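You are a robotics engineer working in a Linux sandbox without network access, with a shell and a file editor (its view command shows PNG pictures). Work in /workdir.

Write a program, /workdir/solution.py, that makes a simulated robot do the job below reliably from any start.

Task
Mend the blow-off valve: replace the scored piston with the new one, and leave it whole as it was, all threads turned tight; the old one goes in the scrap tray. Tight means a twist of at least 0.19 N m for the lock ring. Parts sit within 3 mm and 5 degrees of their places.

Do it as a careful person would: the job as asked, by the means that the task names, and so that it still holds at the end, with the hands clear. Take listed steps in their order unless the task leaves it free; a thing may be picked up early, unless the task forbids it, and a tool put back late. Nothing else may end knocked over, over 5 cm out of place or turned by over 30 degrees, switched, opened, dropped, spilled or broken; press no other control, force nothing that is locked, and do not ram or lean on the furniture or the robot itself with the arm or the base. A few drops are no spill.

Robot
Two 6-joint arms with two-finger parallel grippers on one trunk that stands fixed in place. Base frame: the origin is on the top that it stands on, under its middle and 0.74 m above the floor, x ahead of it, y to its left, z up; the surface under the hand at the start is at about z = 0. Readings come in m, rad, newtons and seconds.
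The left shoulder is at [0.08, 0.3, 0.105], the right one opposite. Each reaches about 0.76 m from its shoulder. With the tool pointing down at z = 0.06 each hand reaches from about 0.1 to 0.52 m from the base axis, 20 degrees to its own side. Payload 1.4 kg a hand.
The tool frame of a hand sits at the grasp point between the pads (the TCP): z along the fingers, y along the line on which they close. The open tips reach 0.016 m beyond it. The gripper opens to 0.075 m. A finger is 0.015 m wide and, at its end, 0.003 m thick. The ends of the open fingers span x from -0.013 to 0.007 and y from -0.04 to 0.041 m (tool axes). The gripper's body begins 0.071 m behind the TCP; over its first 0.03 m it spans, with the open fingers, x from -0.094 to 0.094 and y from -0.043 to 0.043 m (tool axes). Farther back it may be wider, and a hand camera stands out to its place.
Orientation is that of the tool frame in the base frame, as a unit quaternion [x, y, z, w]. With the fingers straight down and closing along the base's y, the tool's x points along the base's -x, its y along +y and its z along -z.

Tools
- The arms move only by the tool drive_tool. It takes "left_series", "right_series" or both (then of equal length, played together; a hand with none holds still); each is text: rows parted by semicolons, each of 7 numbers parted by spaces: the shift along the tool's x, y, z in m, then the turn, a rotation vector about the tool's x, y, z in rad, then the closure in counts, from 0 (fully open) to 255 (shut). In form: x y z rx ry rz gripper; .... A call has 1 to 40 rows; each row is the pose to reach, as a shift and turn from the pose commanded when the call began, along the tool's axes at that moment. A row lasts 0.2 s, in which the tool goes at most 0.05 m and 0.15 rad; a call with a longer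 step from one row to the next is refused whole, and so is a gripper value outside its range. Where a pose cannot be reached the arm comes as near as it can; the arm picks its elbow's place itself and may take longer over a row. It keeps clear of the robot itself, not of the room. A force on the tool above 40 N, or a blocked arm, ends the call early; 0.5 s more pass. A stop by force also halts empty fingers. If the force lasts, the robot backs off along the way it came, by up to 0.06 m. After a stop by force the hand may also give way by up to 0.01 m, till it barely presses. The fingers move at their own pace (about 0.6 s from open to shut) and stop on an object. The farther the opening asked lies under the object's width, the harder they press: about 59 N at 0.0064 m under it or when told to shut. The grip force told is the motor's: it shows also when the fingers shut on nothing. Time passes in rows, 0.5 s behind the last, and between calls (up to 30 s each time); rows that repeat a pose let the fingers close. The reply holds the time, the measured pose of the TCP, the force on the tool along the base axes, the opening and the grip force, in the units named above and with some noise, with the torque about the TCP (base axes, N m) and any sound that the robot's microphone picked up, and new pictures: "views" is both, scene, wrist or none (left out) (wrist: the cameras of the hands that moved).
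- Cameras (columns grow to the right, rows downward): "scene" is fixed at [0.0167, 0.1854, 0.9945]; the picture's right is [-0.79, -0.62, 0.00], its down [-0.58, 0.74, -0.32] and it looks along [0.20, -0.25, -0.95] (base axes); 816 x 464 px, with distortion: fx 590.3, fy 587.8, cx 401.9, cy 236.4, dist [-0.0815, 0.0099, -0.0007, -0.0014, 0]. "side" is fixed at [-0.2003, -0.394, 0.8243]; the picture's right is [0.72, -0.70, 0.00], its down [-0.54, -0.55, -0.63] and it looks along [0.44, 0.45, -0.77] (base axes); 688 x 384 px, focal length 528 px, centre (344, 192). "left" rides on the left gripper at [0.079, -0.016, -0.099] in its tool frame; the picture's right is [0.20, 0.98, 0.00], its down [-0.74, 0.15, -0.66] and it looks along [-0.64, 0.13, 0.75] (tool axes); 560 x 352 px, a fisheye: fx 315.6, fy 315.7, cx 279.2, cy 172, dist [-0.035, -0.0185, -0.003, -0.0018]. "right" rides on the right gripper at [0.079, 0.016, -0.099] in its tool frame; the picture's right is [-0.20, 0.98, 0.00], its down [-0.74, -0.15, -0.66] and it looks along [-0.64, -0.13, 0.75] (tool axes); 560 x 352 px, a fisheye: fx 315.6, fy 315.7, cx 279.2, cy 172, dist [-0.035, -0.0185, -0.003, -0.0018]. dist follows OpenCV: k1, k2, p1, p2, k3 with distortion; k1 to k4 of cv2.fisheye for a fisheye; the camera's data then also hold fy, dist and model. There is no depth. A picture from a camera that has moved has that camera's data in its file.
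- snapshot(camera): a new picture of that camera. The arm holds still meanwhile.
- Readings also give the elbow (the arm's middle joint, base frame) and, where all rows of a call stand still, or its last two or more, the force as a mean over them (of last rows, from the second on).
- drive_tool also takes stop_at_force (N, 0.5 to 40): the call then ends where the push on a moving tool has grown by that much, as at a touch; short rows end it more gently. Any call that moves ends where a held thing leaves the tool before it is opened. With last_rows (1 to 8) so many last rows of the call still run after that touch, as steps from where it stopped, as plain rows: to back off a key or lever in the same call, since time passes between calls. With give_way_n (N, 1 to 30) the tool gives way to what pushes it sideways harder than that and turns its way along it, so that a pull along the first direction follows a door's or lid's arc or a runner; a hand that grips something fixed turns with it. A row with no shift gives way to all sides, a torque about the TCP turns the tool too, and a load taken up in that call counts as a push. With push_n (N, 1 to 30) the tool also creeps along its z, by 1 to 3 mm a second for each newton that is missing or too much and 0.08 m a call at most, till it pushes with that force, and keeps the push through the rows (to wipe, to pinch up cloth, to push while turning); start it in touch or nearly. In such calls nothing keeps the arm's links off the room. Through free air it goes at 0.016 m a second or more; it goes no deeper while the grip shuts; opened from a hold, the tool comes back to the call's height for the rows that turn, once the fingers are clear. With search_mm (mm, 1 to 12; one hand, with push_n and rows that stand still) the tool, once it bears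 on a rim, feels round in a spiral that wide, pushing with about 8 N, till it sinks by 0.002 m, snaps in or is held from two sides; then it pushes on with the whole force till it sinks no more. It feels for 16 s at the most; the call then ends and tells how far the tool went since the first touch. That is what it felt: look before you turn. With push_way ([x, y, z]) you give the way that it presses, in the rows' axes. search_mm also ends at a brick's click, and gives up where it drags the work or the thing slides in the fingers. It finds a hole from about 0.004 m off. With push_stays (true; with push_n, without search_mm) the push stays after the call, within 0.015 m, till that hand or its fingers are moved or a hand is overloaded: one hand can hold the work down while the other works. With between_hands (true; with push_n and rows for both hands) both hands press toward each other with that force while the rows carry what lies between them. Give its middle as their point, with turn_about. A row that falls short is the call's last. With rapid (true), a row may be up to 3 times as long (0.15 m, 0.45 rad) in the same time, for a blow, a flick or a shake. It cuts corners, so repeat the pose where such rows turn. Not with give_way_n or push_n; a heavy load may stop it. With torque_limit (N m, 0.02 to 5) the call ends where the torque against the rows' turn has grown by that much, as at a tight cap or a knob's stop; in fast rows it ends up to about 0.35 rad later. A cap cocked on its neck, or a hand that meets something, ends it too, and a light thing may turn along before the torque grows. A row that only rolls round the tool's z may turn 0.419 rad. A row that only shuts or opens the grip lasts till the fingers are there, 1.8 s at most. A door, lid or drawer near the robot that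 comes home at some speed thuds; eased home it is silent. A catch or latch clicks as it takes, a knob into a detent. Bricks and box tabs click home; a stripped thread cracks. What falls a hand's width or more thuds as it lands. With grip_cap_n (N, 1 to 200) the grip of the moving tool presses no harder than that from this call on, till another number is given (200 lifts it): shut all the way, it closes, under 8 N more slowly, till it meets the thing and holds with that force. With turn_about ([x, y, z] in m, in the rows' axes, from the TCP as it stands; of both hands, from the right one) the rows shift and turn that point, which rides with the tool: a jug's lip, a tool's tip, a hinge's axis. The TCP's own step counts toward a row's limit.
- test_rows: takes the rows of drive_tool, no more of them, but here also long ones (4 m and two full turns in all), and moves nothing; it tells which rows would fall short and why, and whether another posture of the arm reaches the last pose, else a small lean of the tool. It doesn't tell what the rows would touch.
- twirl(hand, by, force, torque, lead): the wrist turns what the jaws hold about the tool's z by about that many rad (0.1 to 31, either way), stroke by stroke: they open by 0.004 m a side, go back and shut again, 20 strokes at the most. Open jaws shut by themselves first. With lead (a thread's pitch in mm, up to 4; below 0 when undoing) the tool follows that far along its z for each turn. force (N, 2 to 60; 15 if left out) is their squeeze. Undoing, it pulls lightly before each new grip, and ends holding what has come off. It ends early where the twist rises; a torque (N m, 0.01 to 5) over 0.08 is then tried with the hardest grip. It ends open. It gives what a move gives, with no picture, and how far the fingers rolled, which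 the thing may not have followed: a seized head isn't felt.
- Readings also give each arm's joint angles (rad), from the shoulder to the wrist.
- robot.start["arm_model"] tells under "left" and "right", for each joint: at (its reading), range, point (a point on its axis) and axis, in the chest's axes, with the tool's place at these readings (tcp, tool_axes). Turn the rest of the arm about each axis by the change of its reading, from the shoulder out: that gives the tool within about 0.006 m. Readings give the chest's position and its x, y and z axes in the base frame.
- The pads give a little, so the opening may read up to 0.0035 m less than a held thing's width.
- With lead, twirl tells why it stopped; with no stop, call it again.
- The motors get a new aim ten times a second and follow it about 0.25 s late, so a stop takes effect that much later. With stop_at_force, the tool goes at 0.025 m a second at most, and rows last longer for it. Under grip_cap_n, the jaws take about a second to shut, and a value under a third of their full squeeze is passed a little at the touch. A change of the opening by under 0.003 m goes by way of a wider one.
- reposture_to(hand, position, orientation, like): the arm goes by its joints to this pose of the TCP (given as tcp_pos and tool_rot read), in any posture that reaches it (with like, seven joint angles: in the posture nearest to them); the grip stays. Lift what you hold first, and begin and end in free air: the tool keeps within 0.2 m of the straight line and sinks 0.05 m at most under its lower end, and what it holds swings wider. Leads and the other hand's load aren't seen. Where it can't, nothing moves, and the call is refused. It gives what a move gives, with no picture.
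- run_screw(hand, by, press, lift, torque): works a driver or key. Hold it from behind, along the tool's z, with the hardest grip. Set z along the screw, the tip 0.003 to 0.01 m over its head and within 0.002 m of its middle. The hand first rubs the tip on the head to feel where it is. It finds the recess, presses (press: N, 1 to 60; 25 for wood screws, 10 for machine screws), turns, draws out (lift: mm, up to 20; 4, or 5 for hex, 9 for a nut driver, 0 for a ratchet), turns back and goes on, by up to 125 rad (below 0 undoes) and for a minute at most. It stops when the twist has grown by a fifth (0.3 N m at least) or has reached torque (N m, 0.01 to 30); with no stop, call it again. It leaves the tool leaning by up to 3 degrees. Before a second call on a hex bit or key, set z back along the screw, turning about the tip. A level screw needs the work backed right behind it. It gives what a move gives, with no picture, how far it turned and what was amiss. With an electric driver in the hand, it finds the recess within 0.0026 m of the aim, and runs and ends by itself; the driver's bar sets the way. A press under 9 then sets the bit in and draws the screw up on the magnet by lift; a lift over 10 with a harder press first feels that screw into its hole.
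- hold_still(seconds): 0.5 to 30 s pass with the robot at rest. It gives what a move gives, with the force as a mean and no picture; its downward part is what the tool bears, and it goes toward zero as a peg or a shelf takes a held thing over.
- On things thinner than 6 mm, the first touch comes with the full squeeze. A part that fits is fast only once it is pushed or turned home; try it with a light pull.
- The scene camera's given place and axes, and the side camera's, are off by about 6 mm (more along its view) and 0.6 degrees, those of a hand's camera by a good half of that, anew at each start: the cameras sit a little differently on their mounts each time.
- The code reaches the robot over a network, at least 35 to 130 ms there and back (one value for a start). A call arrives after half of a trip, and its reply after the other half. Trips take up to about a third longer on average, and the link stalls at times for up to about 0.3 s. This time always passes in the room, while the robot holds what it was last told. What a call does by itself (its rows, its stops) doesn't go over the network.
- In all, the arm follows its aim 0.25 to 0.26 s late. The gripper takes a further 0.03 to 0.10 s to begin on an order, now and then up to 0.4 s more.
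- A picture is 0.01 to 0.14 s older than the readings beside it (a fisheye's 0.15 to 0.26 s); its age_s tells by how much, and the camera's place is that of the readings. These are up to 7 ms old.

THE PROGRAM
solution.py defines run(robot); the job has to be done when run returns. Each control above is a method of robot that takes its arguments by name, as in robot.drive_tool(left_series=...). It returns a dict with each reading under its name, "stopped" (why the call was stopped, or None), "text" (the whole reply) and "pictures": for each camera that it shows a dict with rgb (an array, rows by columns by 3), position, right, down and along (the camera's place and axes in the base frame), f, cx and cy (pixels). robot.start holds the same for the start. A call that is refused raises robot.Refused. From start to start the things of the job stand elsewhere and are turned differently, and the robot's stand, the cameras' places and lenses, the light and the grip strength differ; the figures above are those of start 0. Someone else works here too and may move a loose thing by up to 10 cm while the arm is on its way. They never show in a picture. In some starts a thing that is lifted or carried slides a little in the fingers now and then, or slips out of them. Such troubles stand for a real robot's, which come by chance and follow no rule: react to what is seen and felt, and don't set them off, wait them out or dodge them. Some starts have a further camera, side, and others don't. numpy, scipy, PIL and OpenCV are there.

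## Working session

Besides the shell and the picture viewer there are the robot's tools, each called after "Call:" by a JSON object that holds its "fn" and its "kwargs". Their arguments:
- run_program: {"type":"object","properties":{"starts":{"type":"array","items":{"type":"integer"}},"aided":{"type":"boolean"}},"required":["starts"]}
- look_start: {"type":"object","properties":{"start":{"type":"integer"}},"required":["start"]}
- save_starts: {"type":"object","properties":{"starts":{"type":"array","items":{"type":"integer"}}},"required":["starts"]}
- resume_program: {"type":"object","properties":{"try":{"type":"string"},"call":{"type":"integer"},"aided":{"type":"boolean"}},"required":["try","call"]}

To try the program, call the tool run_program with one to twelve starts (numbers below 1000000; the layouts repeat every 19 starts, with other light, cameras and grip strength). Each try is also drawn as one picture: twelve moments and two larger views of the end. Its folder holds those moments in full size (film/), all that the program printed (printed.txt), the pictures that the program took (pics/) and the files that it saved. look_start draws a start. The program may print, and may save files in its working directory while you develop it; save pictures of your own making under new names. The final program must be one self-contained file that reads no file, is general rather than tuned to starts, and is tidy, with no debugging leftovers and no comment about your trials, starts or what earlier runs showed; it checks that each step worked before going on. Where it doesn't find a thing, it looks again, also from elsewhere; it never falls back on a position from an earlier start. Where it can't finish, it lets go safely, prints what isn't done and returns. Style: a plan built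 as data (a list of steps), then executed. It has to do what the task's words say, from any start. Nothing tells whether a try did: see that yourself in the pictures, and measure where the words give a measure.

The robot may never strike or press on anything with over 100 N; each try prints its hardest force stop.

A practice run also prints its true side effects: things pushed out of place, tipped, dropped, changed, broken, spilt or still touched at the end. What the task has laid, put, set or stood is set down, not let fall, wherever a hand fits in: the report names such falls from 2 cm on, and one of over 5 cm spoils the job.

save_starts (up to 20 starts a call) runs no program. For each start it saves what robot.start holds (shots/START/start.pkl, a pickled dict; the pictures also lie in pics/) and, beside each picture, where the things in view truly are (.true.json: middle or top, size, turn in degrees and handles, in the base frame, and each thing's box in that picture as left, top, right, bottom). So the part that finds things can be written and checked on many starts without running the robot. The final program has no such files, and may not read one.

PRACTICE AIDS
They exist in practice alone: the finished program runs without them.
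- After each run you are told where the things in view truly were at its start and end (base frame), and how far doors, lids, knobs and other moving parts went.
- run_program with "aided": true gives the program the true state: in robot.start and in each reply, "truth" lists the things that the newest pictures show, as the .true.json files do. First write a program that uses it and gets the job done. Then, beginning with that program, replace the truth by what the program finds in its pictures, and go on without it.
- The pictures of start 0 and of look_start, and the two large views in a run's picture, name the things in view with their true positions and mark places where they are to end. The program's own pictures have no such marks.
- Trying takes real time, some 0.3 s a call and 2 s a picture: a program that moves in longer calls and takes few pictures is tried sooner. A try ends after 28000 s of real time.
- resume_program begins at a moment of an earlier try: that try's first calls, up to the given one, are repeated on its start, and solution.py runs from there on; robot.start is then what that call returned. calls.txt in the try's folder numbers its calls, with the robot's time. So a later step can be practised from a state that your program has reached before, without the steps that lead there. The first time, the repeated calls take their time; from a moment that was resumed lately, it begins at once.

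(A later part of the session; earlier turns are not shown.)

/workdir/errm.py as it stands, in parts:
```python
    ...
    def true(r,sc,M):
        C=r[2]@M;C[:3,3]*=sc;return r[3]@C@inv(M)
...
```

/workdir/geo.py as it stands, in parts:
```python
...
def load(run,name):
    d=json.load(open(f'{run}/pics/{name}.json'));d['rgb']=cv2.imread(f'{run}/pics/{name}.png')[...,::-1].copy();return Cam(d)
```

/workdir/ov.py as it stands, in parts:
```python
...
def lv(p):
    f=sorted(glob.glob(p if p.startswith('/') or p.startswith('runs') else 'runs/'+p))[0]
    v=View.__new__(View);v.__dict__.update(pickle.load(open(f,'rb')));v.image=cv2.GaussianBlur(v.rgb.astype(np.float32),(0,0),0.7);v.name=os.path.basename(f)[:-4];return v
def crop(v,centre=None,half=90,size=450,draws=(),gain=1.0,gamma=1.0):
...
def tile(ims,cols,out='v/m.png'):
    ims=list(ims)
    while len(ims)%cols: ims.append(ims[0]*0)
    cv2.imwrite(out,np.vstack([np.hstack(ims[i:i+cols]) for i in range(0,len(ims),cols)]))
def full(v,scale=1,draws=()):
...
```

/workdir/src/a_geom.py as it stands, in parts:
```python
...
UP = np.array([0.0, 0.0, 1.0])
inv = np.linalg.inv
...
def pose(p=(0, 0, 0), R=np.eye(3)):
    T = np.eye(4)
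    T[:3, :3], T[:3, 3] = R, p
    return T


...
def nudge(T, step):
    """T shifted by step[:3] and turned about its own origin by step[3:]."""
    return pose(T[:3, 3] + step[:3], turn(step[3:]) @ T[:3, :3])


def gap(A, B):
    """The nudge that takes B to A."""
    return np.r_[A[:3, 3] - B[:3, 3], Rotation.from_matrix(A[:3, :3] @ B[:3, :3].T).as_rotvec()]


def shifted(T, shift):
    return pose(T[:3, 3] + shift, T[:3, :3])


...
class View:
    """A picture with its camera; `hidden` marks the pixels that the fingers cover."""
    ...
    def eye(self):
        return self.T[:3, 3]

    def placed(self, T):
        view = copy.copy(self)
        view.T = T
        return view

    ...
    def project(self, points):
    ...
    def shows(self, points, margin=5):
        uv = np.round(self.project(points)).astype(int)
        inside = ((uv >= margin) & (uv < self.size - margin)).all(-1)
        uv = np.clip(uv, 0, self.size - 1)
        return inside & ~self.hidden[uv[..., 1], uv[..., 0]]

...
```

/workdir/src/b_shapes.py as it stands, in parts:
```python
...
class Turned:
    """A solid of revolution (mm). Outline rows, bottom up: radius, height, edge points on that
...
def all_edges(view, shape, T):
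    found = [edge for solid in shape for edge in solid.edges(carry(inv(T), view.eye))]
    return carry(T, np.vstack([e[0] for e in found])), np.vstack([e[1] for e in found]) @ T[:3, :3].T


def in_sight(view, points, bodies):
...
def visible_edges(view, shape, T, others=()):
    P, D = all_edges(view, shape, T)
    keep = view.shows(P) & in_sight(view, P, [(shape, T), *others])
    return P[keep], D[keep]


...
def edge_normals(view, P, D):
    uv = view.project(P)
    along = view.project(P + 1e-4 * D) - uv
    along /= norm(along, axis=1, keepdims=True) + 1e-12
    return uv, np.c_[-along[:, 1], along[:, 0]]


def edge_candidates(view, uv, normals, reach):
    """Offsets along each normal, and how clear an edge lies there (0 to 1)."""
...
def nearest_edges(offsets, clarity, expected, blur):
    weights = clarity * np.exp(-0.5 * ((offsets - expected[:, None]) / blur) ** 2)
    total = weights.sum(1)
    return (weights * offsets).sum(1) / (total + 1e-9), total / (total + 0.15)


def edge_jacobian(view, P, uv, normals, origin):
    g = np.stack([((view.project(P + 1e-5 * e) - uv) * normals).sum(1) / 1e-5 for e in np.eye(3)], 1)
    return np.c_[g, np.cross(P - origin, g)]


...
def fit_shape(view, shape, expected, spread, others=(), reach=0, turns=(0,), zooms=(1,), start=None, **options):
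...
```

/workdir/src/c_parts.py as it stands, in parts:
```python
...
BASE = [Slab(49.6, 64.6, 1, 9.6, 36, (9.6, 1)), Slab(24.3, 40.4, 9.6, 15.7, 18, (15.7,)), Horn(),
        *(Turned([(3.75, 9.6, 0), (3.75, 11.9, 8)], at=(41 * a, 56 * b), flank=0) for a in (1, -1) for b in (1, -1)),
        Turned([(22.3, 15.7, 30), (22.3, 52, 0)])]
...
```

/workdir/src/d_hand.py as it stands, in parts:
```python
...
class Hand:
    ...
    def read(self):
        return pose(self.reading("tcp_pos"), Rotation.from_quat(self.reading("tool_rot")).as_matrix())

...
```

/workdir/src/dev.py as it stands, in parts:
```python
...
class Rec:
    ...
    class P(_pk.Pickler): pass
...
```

View /workdir/v/m.png

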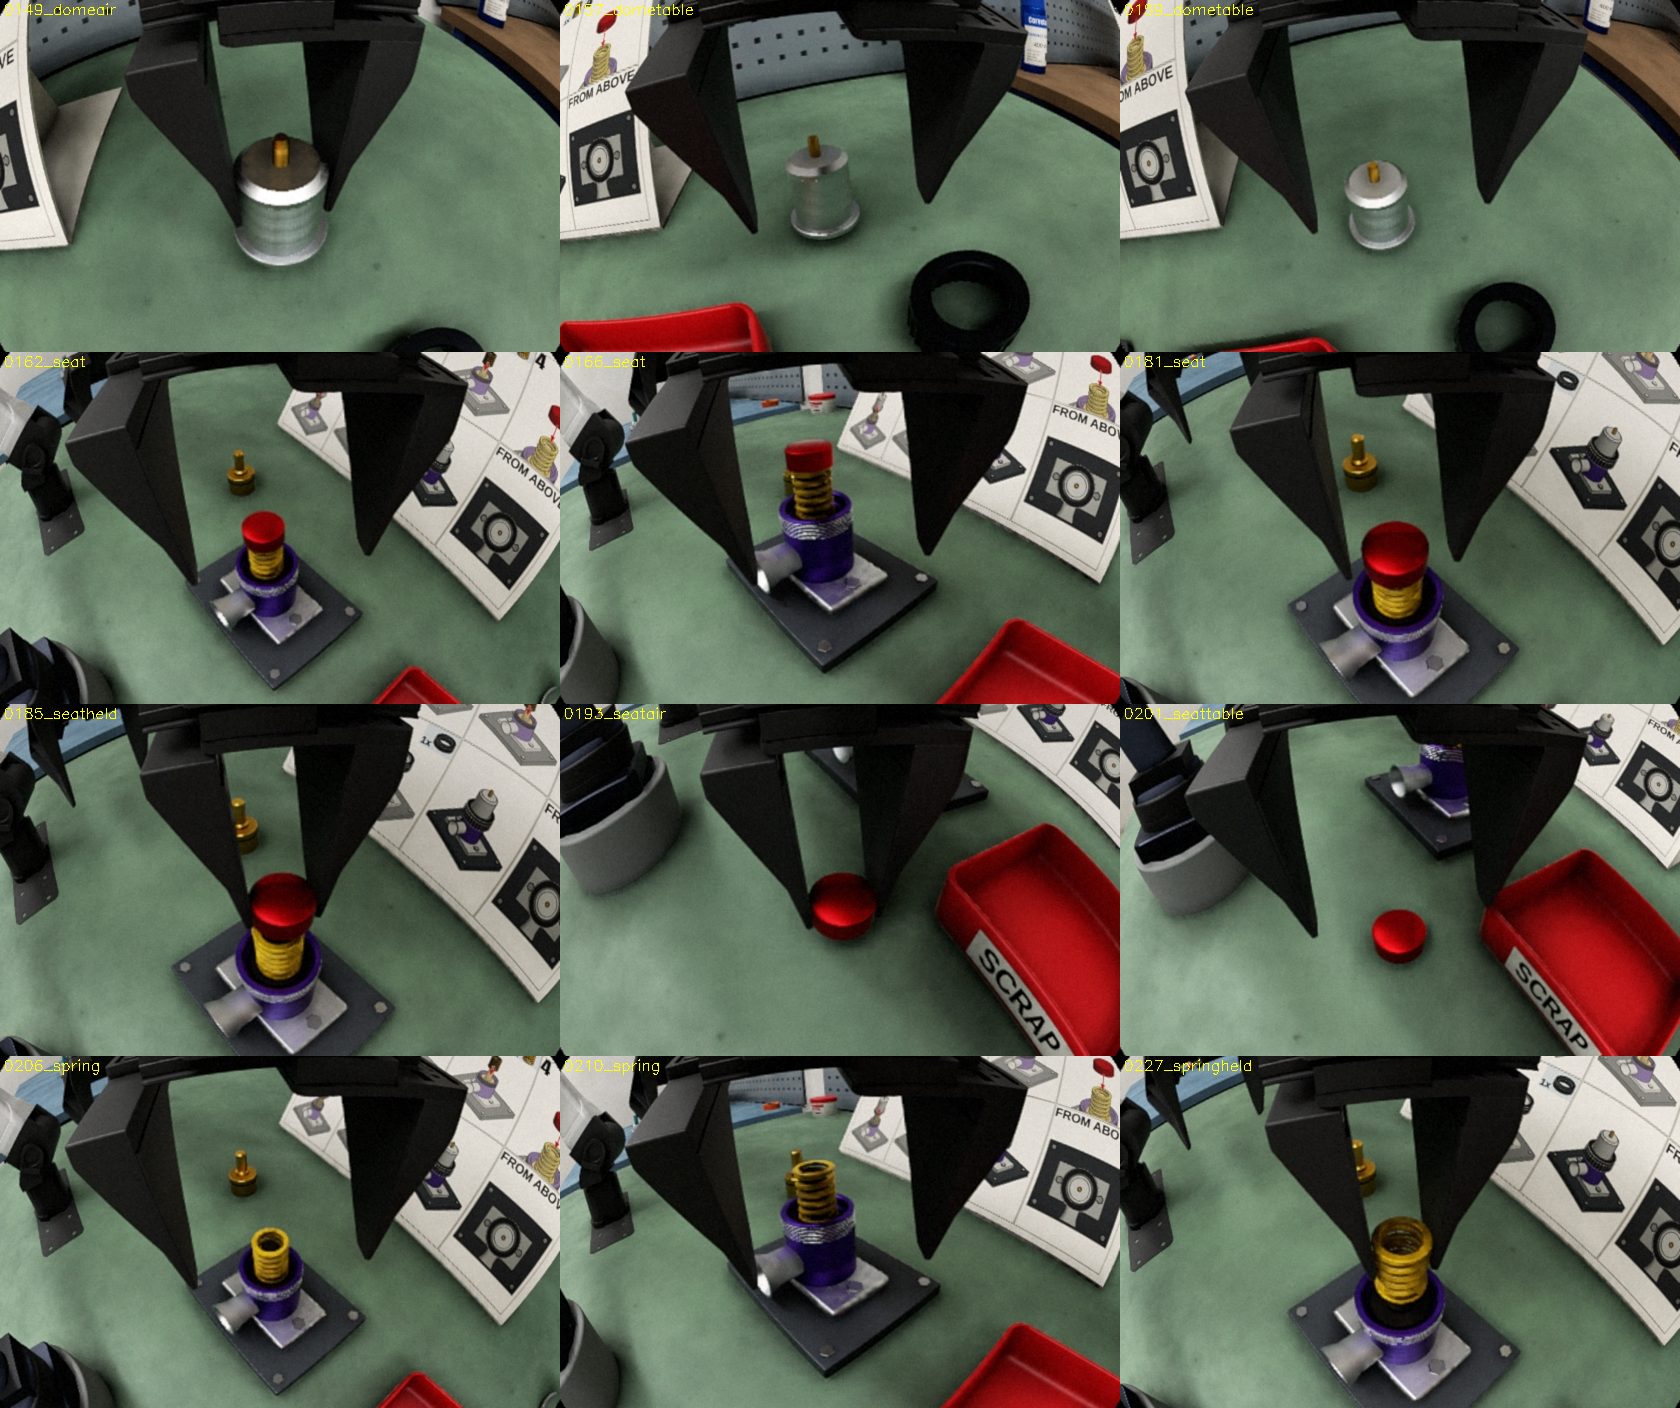

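```bash
cd /workdir && python3 - <<'EOF'
exec(open('ov.py').read())
L,obj=None,None
V=pose([0.215,-0.02,0],np.eye(3))
import types
sys.modules.setdefault('solution',types.ModuleType('solution')).__dict__.update(globals())
try:
    L,(h,o,V)=pickle.load(open('runs/008_start0/state_271.pkl','rb'));print(V)
except Exception as e: print(e)
v=V[:3,3]
ims=[]
for n,z,half in ((166,.07,60),(210,.07,60),(252,.06,60),(256,.06,50),(260,.06,50),(264,.06,60),(268,.07,60),(270,.09,70),(227,.09,70)):
    ims.append(crop(lv('008*/views/%04d*'%n),v+z*UP,half,520,gamma=0.6))
tile(ims,3)
EOF
```

```text
No module named '<run_path>'
```

View /workdir/v/m.png

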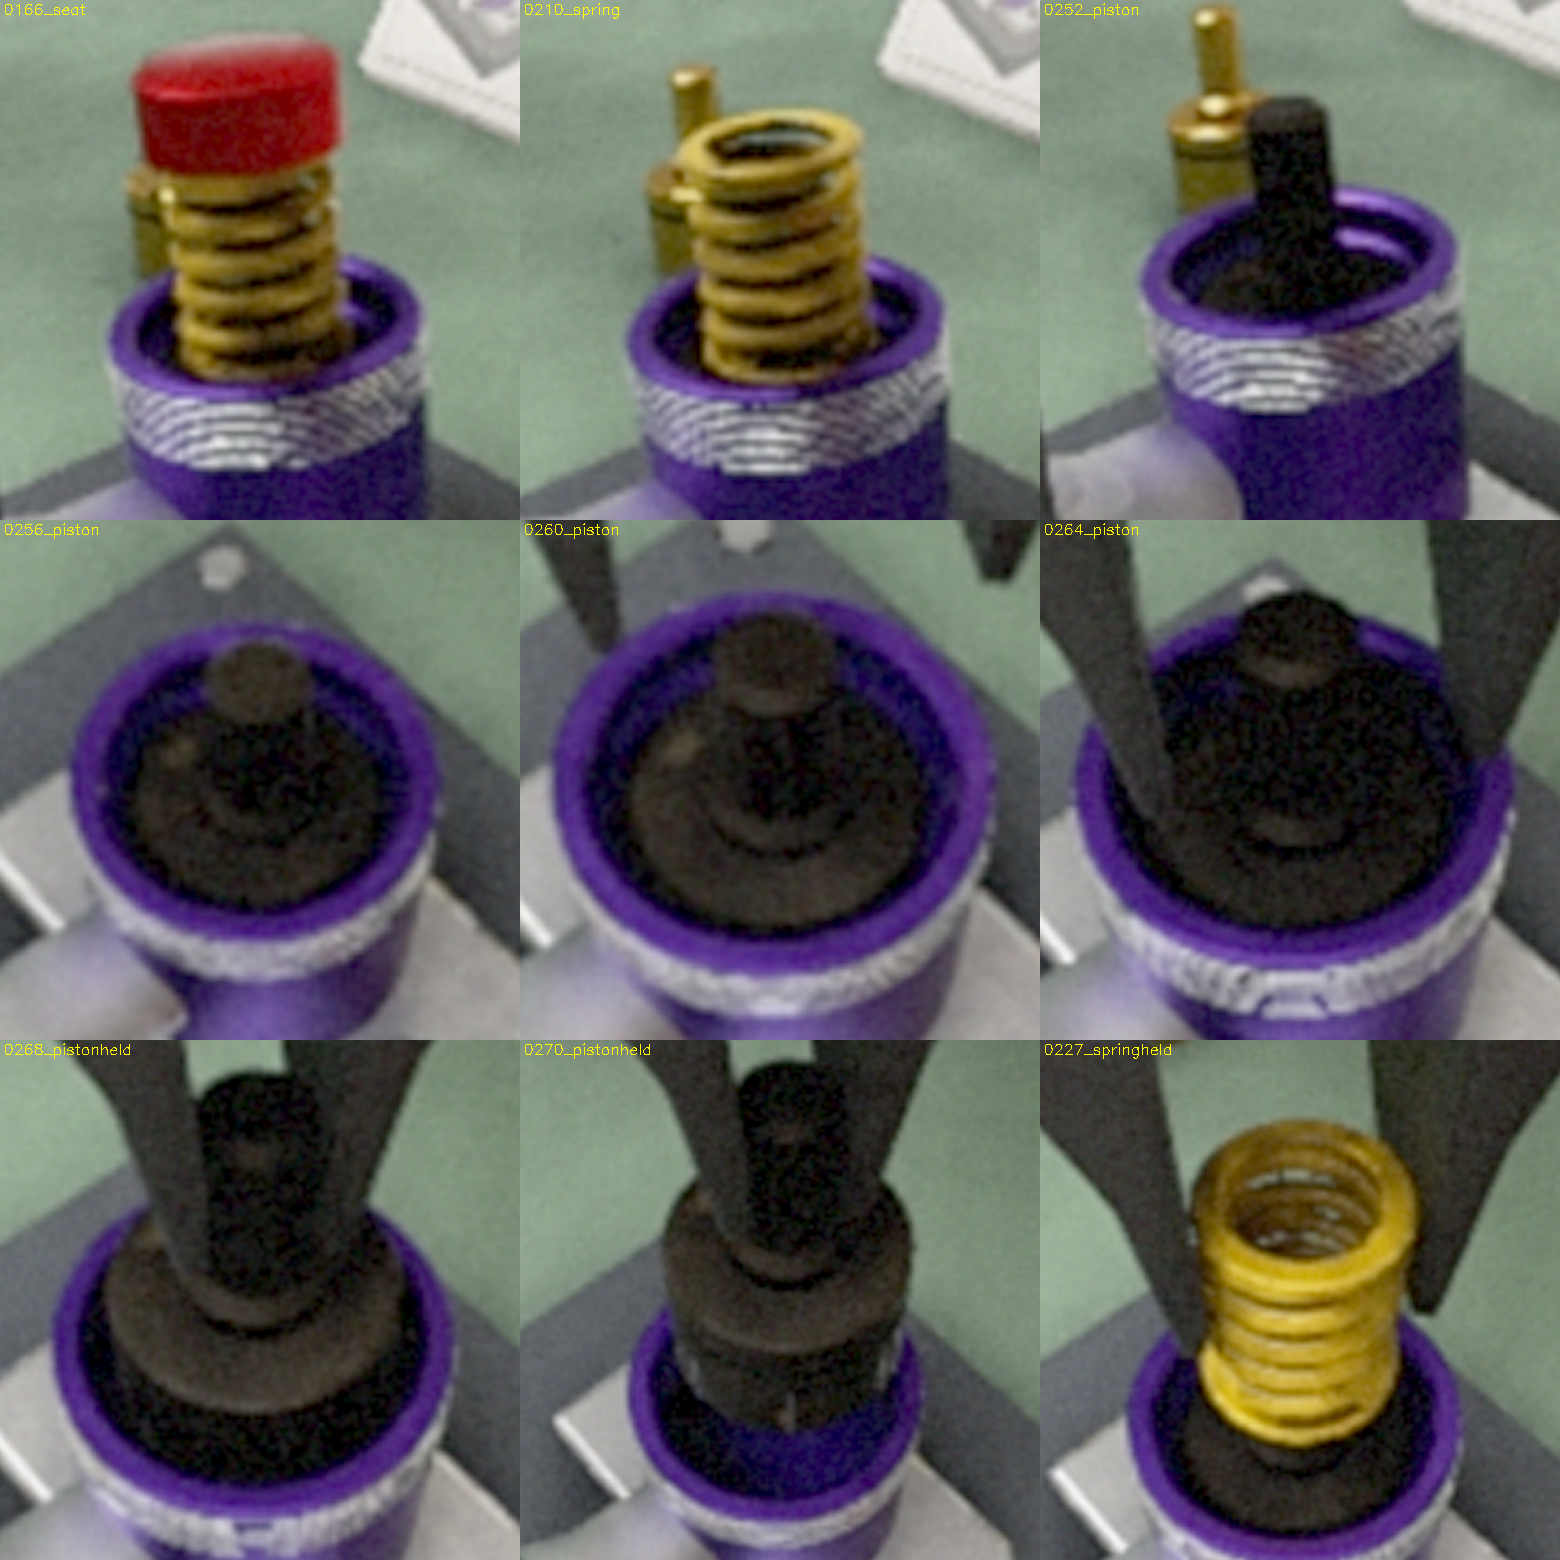

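```bash
cd /workdir && cat >> ov.py <<'EOF'
import types
def state(p):
    sys.modules.setdefault('<run_path>',types.ModuleType('<run_path>')).__dict__.update(globals())
    return pickle.load(open(sorted(glob.glob('runs/'+p))[0],'rb'))
def dims(make,p0,obs,sig=1.5,blurs=(3,2,1.3,.9,.7,.7),spread=None,fixed=()):
    "make(p)->shape; obs=[(view,T,others,spread)]; fits p (mm) with each pose free within its spread"
    names=list(p0);p=np.array([p0[k] for k in names],float);pp=p.copy();Ts=[o[1] for o in obs];n=len(p)
    sg=np.array([1e-3 if k in fixed else sig for k in names])
    for blur in blurs:
        N=n+6*len(obs);A=np.zeros((N,N));b=np.zeros(N);A[:n,:n]=np.diag(sg**-2);b[:n]=(pp-p)/sg**2;sups=[]
        for i,(v,T0,others,spr) in enumerate(obs):
            T=Ts[i];mk=lambda q:make(**dict(zip(names,q)))
            sh=mk(p);P,D=all_edges(v,sh,T);keep=v.shows(P)&in_sight(v,P,[(sh,T),*others]);P,D=P[keep],D[keep]
            uv,nm=edge_normals(v,P,D);off,cl=edge_candidates(v,uv,nm,np.ceil(2.5*blur))
            t,s=nearest_edges(off,cl,np.zeros(len(P)),blur);sups.append(s.mean())
            J=np.zeros((len(P),N));J[:,n+6*i:n+6*i+6]=edge_jacobian(v,P,uv,nm,T[:3,3])
            for k in range(n):
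                q=p.copy();q[k]+=.01;J[:,k]=((v.project(all_edges(v,mk(q),T)[0][keep])-uv)*nm).sum(1)/.01
            W=J.T*s/(1.5*blur)**2;A+=W@J;b+=W@t
            pr=np.asarray(spr,float)**-2;sl=slice(n+6*i,n+6*i+6);A[sl,sl]+=np.diag(pr);b[sl]+=pr*gap(T0,T)
        x=np.linalg.solve(A,b);p=p+x[:n];Ts=[nudge(T,x[n+6*i:n+6*i+6]) for i,T in enumerate(Ts)]
    sd=np.sqrt(np.diag(np.linalg.inv(A)))[:n]
    print({k:'%.2f±%.2f'%(a,s) for k,a,s in zip(names,p,sd)},np.array(sups))
    return make(**dict(zip(names,p))),Ts
EOF
python3 - <<'EOF'
exec(open('ov.py').read())
L,(h,o,V)=state('008*/state_271.pkl');print(V);v=V[:3,3]
tight=[.0003]*3+[.003]*3
def mk(top,ro,ri,th,tb):
    return BASE[:-1]+[Turned([(22.3,15.7,30),(22.3,tb,30),(ro,top,40)],bore=ri,marks=[(ri,top,40)])]
vs=[lv('008*/views/%04d*'%n) for n in (248,250,252,254,256,260,264,206,208,210,212,214)]
stem=[Turned([(6,56,0),(6,84,0)])];spr=[Turned([(12.5,56,0),(12.5,88,0)])]
sh,Ts=dims(mk,dict(top=63,ro=22.3,ri=19,th=0,tb=52),[(w,V,[(stem if i<7 else spr,V)],tight) for i,w in enumerate(vs)])
tile([crop(w,v+.06*UP,50,400,[(visible_edges(w,sh,T,[(stem if i<7 else spr,V)])[0],(0,255,0))],gamma=.6) for i,(w,T) in enumerate(zip(vs,Ts))],4)
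EOF
```

```text
[[ 1.    0.    0.    0.21]
 [ 0.    1.    0.   -0.02]
 [ 0.    0.    1.    0.  ]
 [ 0.    0.    0.    1.  ]]
{'top': '61.45±0.08', 'ro': '22.81±0.04', 'ri': '19.24±0.04', 'th': '0.00±1.50', 'tb': '49.40±0.14'} [0.81 0.8  0.78 0.81 0.78 0.76 0.76 0.82 0.8  0.79 0.8  0.77]
```

View /workdir/v/m.png

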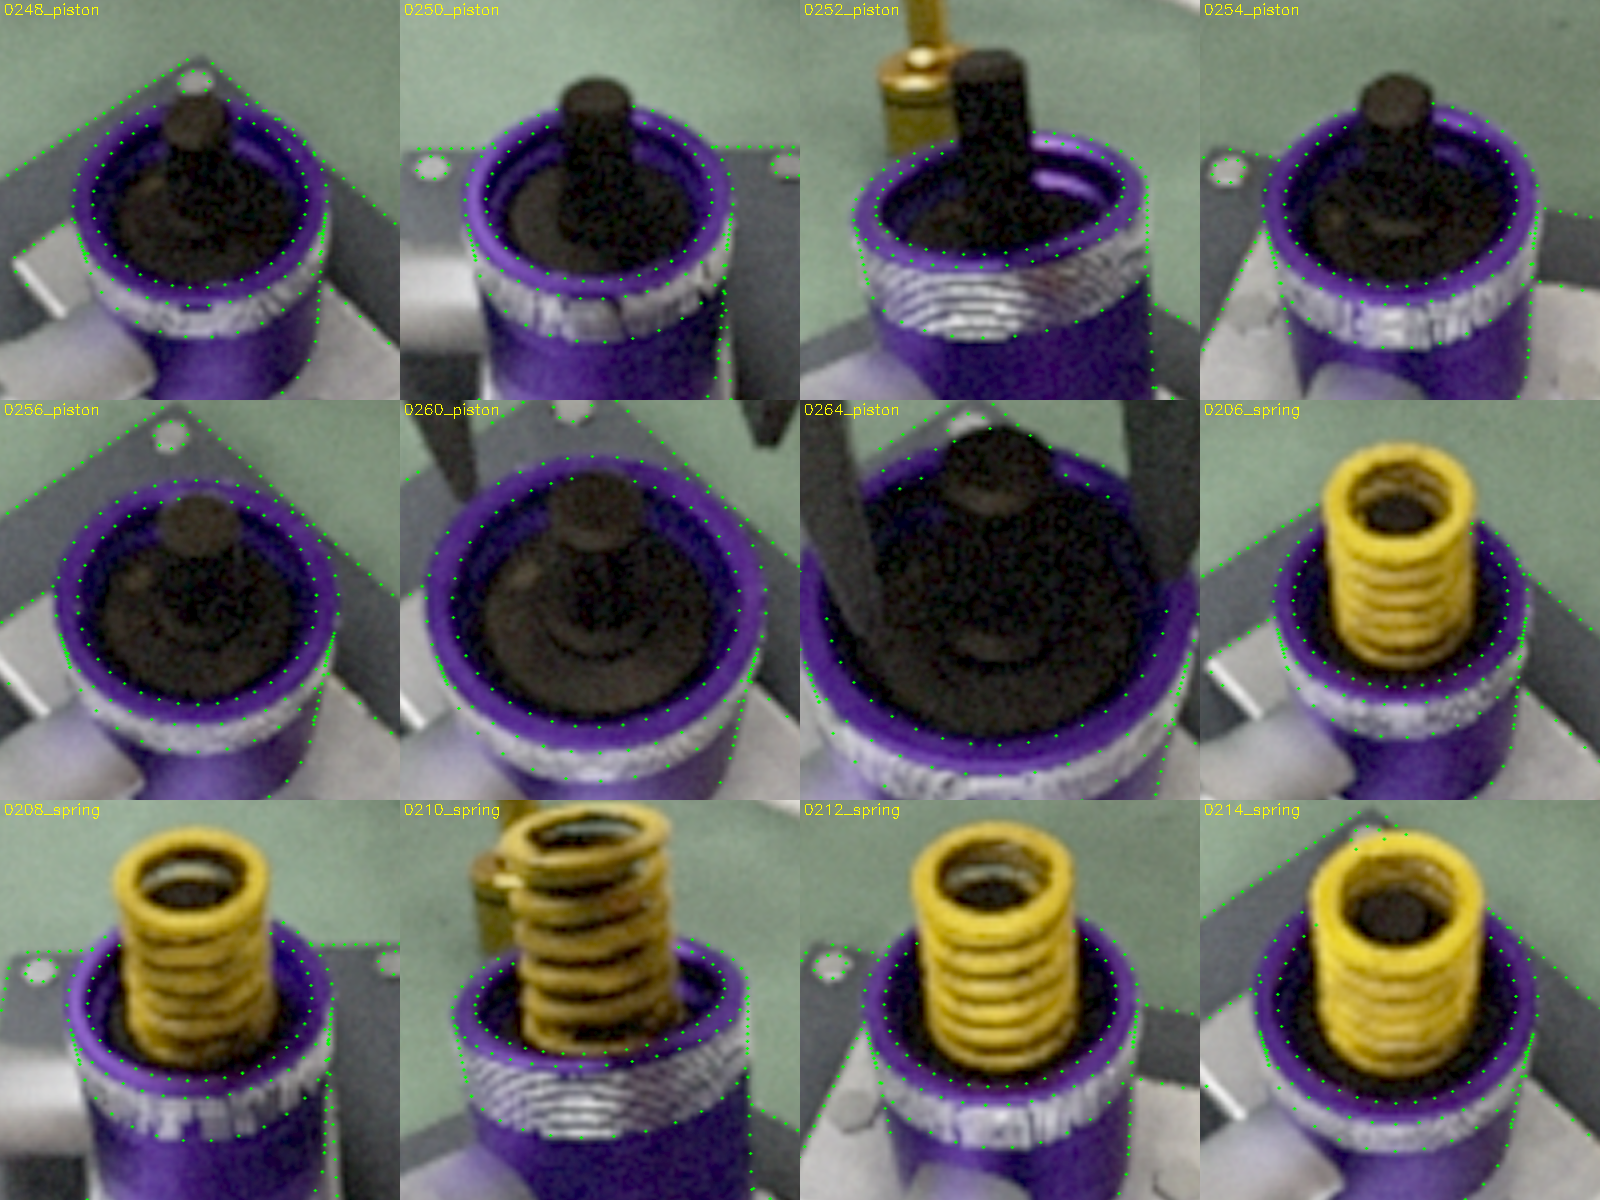

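```bash
cd /workdir && python3 - <<'EOF'
exec(open('ov.py').read())
L,(h,o,V)=state('008*/state_271.pkl');v=V[:3,3]
body=BASE[:-1]+[Turned([(22.3,15.7,30),(22.3,49.4,30),(22.8,61.5,40)],bore=19.2,marks=[(19.2,61.5,40)])]
def refix(w,others):
    T,q,H=fit_shape(w,body,V,[.003]*3+[.01]*3,others);return w.placed(V@inv(T)@w.T)
G=lambda n:lv('008*/views/%04d*'%n)
sp=[.001,.001,.0001,.01,.01,.001]
spr=[Turned([(12.5,0,0),(12.5,32,0)])];seat=[Turned([(14,0,0),(14,15,0)])]
S=shifted(V,.056*UP);E=shifted(V,.085*UP)
ims=[]
vs=[refix(G(n),[(spr,S),(seat,E)]) for n in (162,164,166,168,170,175,181)]
sh,Ts=dims(lambda r,top,bot:[Turned([(r,bot,40),(r,top,40)])],dict(r=14,top=15,bot=0),[(w,E,[],sp) for w in vs])
print([gap(T,E)[:3]*1e3 for T in Ts])
ims+=[crop(w,v+.09*UP,50,400,[(visible_edges(w,sh,T)[0],(0,255,0))],gamma=.6) for w,T in list(zip(vs,Ts))[2:6]]
vs=[refix(G(n),[(spr,S)]) for n in (206,208,210,212,214,221,223)]
sh,Ts=dims(lambda r,ri,top,topi,bot:[Turned([(r,bot,40),(r,top,40)],bore=ri,marks=[(ri,topi,30)],flank=12)],dict(r=12.3,ri=8.5,top=31,topi=31,bot=1),[(w,S,[(body,V)],sp) for w in vs])
print([gap(T,S)[:3]*1e3 for T in Ts])
ims+=[crop(w,v+.075*UP,50,400,[(visible_edges(w,sh,T,[(body,V)])[0],(0,255,0))],gamma=.6) for w,T in list(zip(vs,Ts))[2:6]]
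N=pose([.289,.124,0])
ims+=[crop(G(n),[.289,.124,.027],35,400,gamma=.6) for n in (162,248,252,264)]
ims+=[crop(G(n),None if n<155 else [.324,-.323,.03],80,400,gamma=.6) for n in (146,155,157,159)]
tile(ims,4)
EOF
```

```text
{'r': '13.67±0.05', 'top': '14.48±0.28', 'bot': '0.24±0.32'} [0.78 0.78 0.72 0.8  0.74 0.71 0.73]
[array([-0.27,  0.37, -0.  ]), array([-0.53,  0.1 ,  0.  ]), array([-0.38,  0.31, -0.02]), array([-0.7 ,  0.56, -0.01]), array([-0.63, -0.  , -0.02]), array([-0.46,  0.38, -0.  ]), array([0.18, 0.89, 0.04])]
{'r': '12.20±0.04', 'ri': '8.67±0.06', 'top': '32.02±0.27', 'topi': '32.15±0.27', 'bot': '1.06±0.37'} [0.85 0.82 0.78 0.84 0.81 0.81 0.83]
[array([ 0.42, -0.24, -0.  ]), array([ 0.25, -0.17, -0.01]), array([ 0.77,  0.1 , -0.02]), array([ 0.36, -0.15, -0.  ]), array([0.45, 0.22, 0.01]), array([ 0.65, -0.1 ,  0.02]), array([0.61, 0.18, 0.01])]
```

View /workdir/v/m.png

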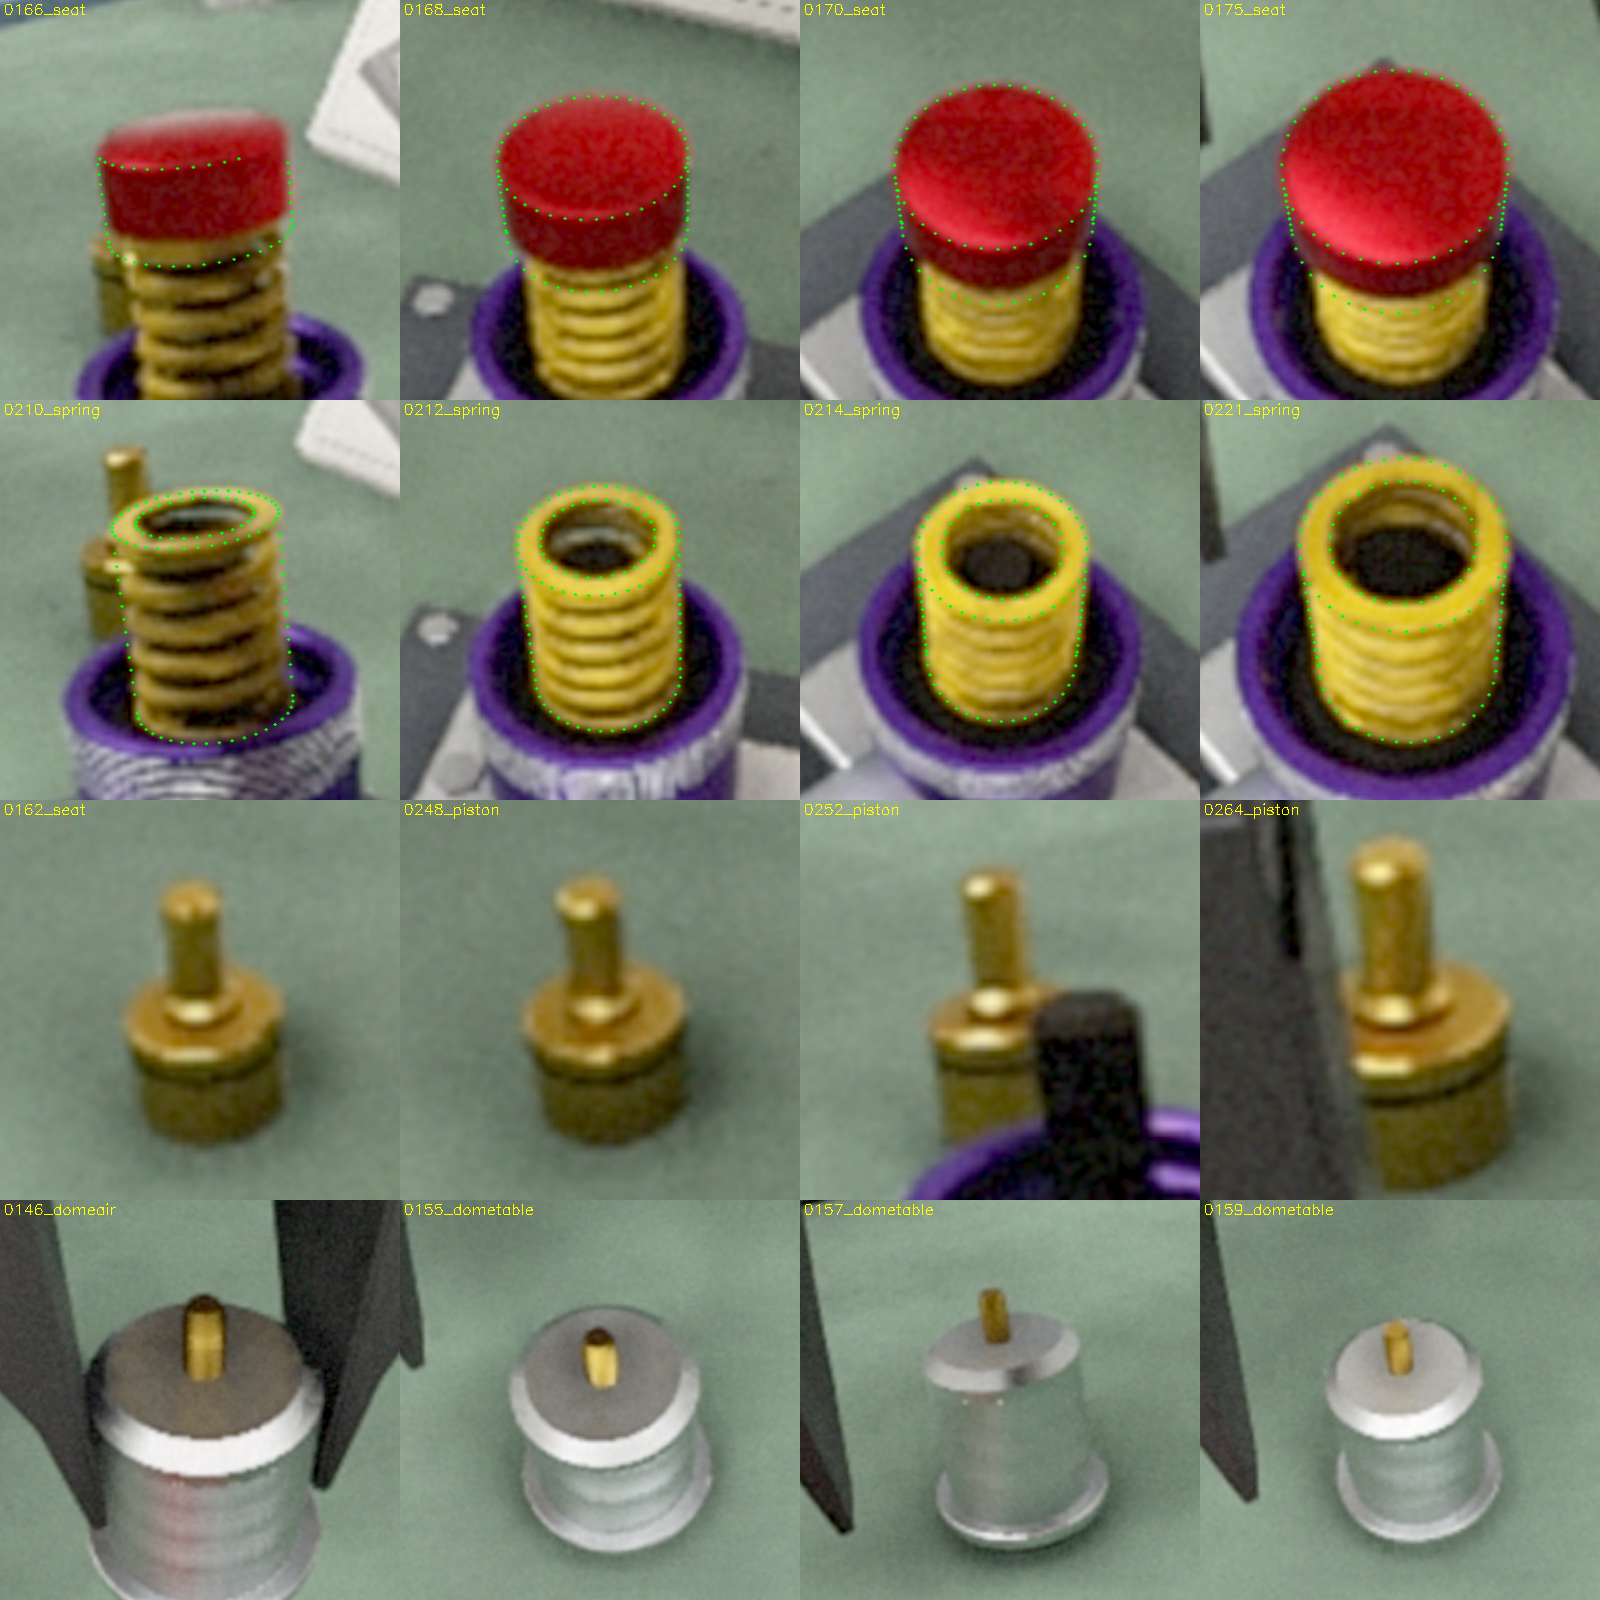

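```bash
cd /workdir && cat >> ov.py <<'EOF'
import json
def shot(n,cam='scene'):
    st=pickle.load(open(f'shots/{n}/start.pkl','rb'))
    if cam not in st['pictures']: return None,None
    v=View(st['pictures'][cam]);v.name=f'{n}{cam}'
    t=json.load(open(glob.glob(f'shots/{n}/pics/*{cam}.true.json')[0]));return v,t
EOF
python3 - <<'EOF'
exec(open('ov.py').read())
v,t=shot(0);print(t)
tile([cv2.resize(full(shot(n)[0]),None,fx=.66,fy=.66,interpolation=cv2.INTER_AREA) for n in range(15)],3)
EOF
```

```text
{'time_s': 0.0, 'things': [{'name': 'new piston', 'centre': [0.289, 0.124, 0.027], 'size': [0.032, 0.032, 0.054], 'yaw': 101.0, 'tilt': 0, 'foot_top_z': [0.0, 0.054], 'box': [288, 285, 310, 307]}, {'name': 'valve dome', 'centre': [0.215, -0.02, 0.088], 'size': [0.045, 0.045, 0.063], 'yaw': -90.0, 'tilt': 0, 'foot_top_z': [0.056, 0.119], 'box': [374, 232, 398, 260]}, {'name': 'lock ring', 'centre': [0.215, -0.02, 0.062], 'size': [0.058, 0.058, 0.02], 'yaw': -90.0, 'tilt': 0, 'foot_top_z': [0.052, 0.072], 'box': [368, 233, 404, 269]}, {'name': 'scrap', 'top': [0.2, -0.21, 0.004], 'size': [0.124, 0.094], 'yaw': -90.0}, {'name': 'scrap tray', 'centre': [0.2, -0.21, 0.015], 'size': [0.13, 0.1, 0.03], 'yaw': -90.0, 'tilt': 0, 'foot_top_z': [0.0, 0.03], 'box': [418, 143, 502, 228]}, {'name': 'leaflet', 'centre': [0.487, -0.004, 0.133], 'size': [0.42, 0.193, 0.265], 'yaw': -99.0, 'tilt': 0, 'foot_top_z': [0.0, 0.265], 'box': [83, -2, 386, 291]}, {'name': 'sealed tub', 'centre': [0.63, 0.53, 0.025], 'size': [0.074, 0.074, 0.05], 'yaw': -104.0, 'tilt': 0, 'foot_top_z': [0.0, 0.05], 'box': [-26, 328, 15, 374]}, {'name': 'aerosol can', 'centre': [0.63, -0.58, 0.098], 'size': [0.064, 0.064, 0.195], 'yaw': -76.0, 'tilt': 0, 'foot_top_z': [0.0, 0.195]}]}
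```

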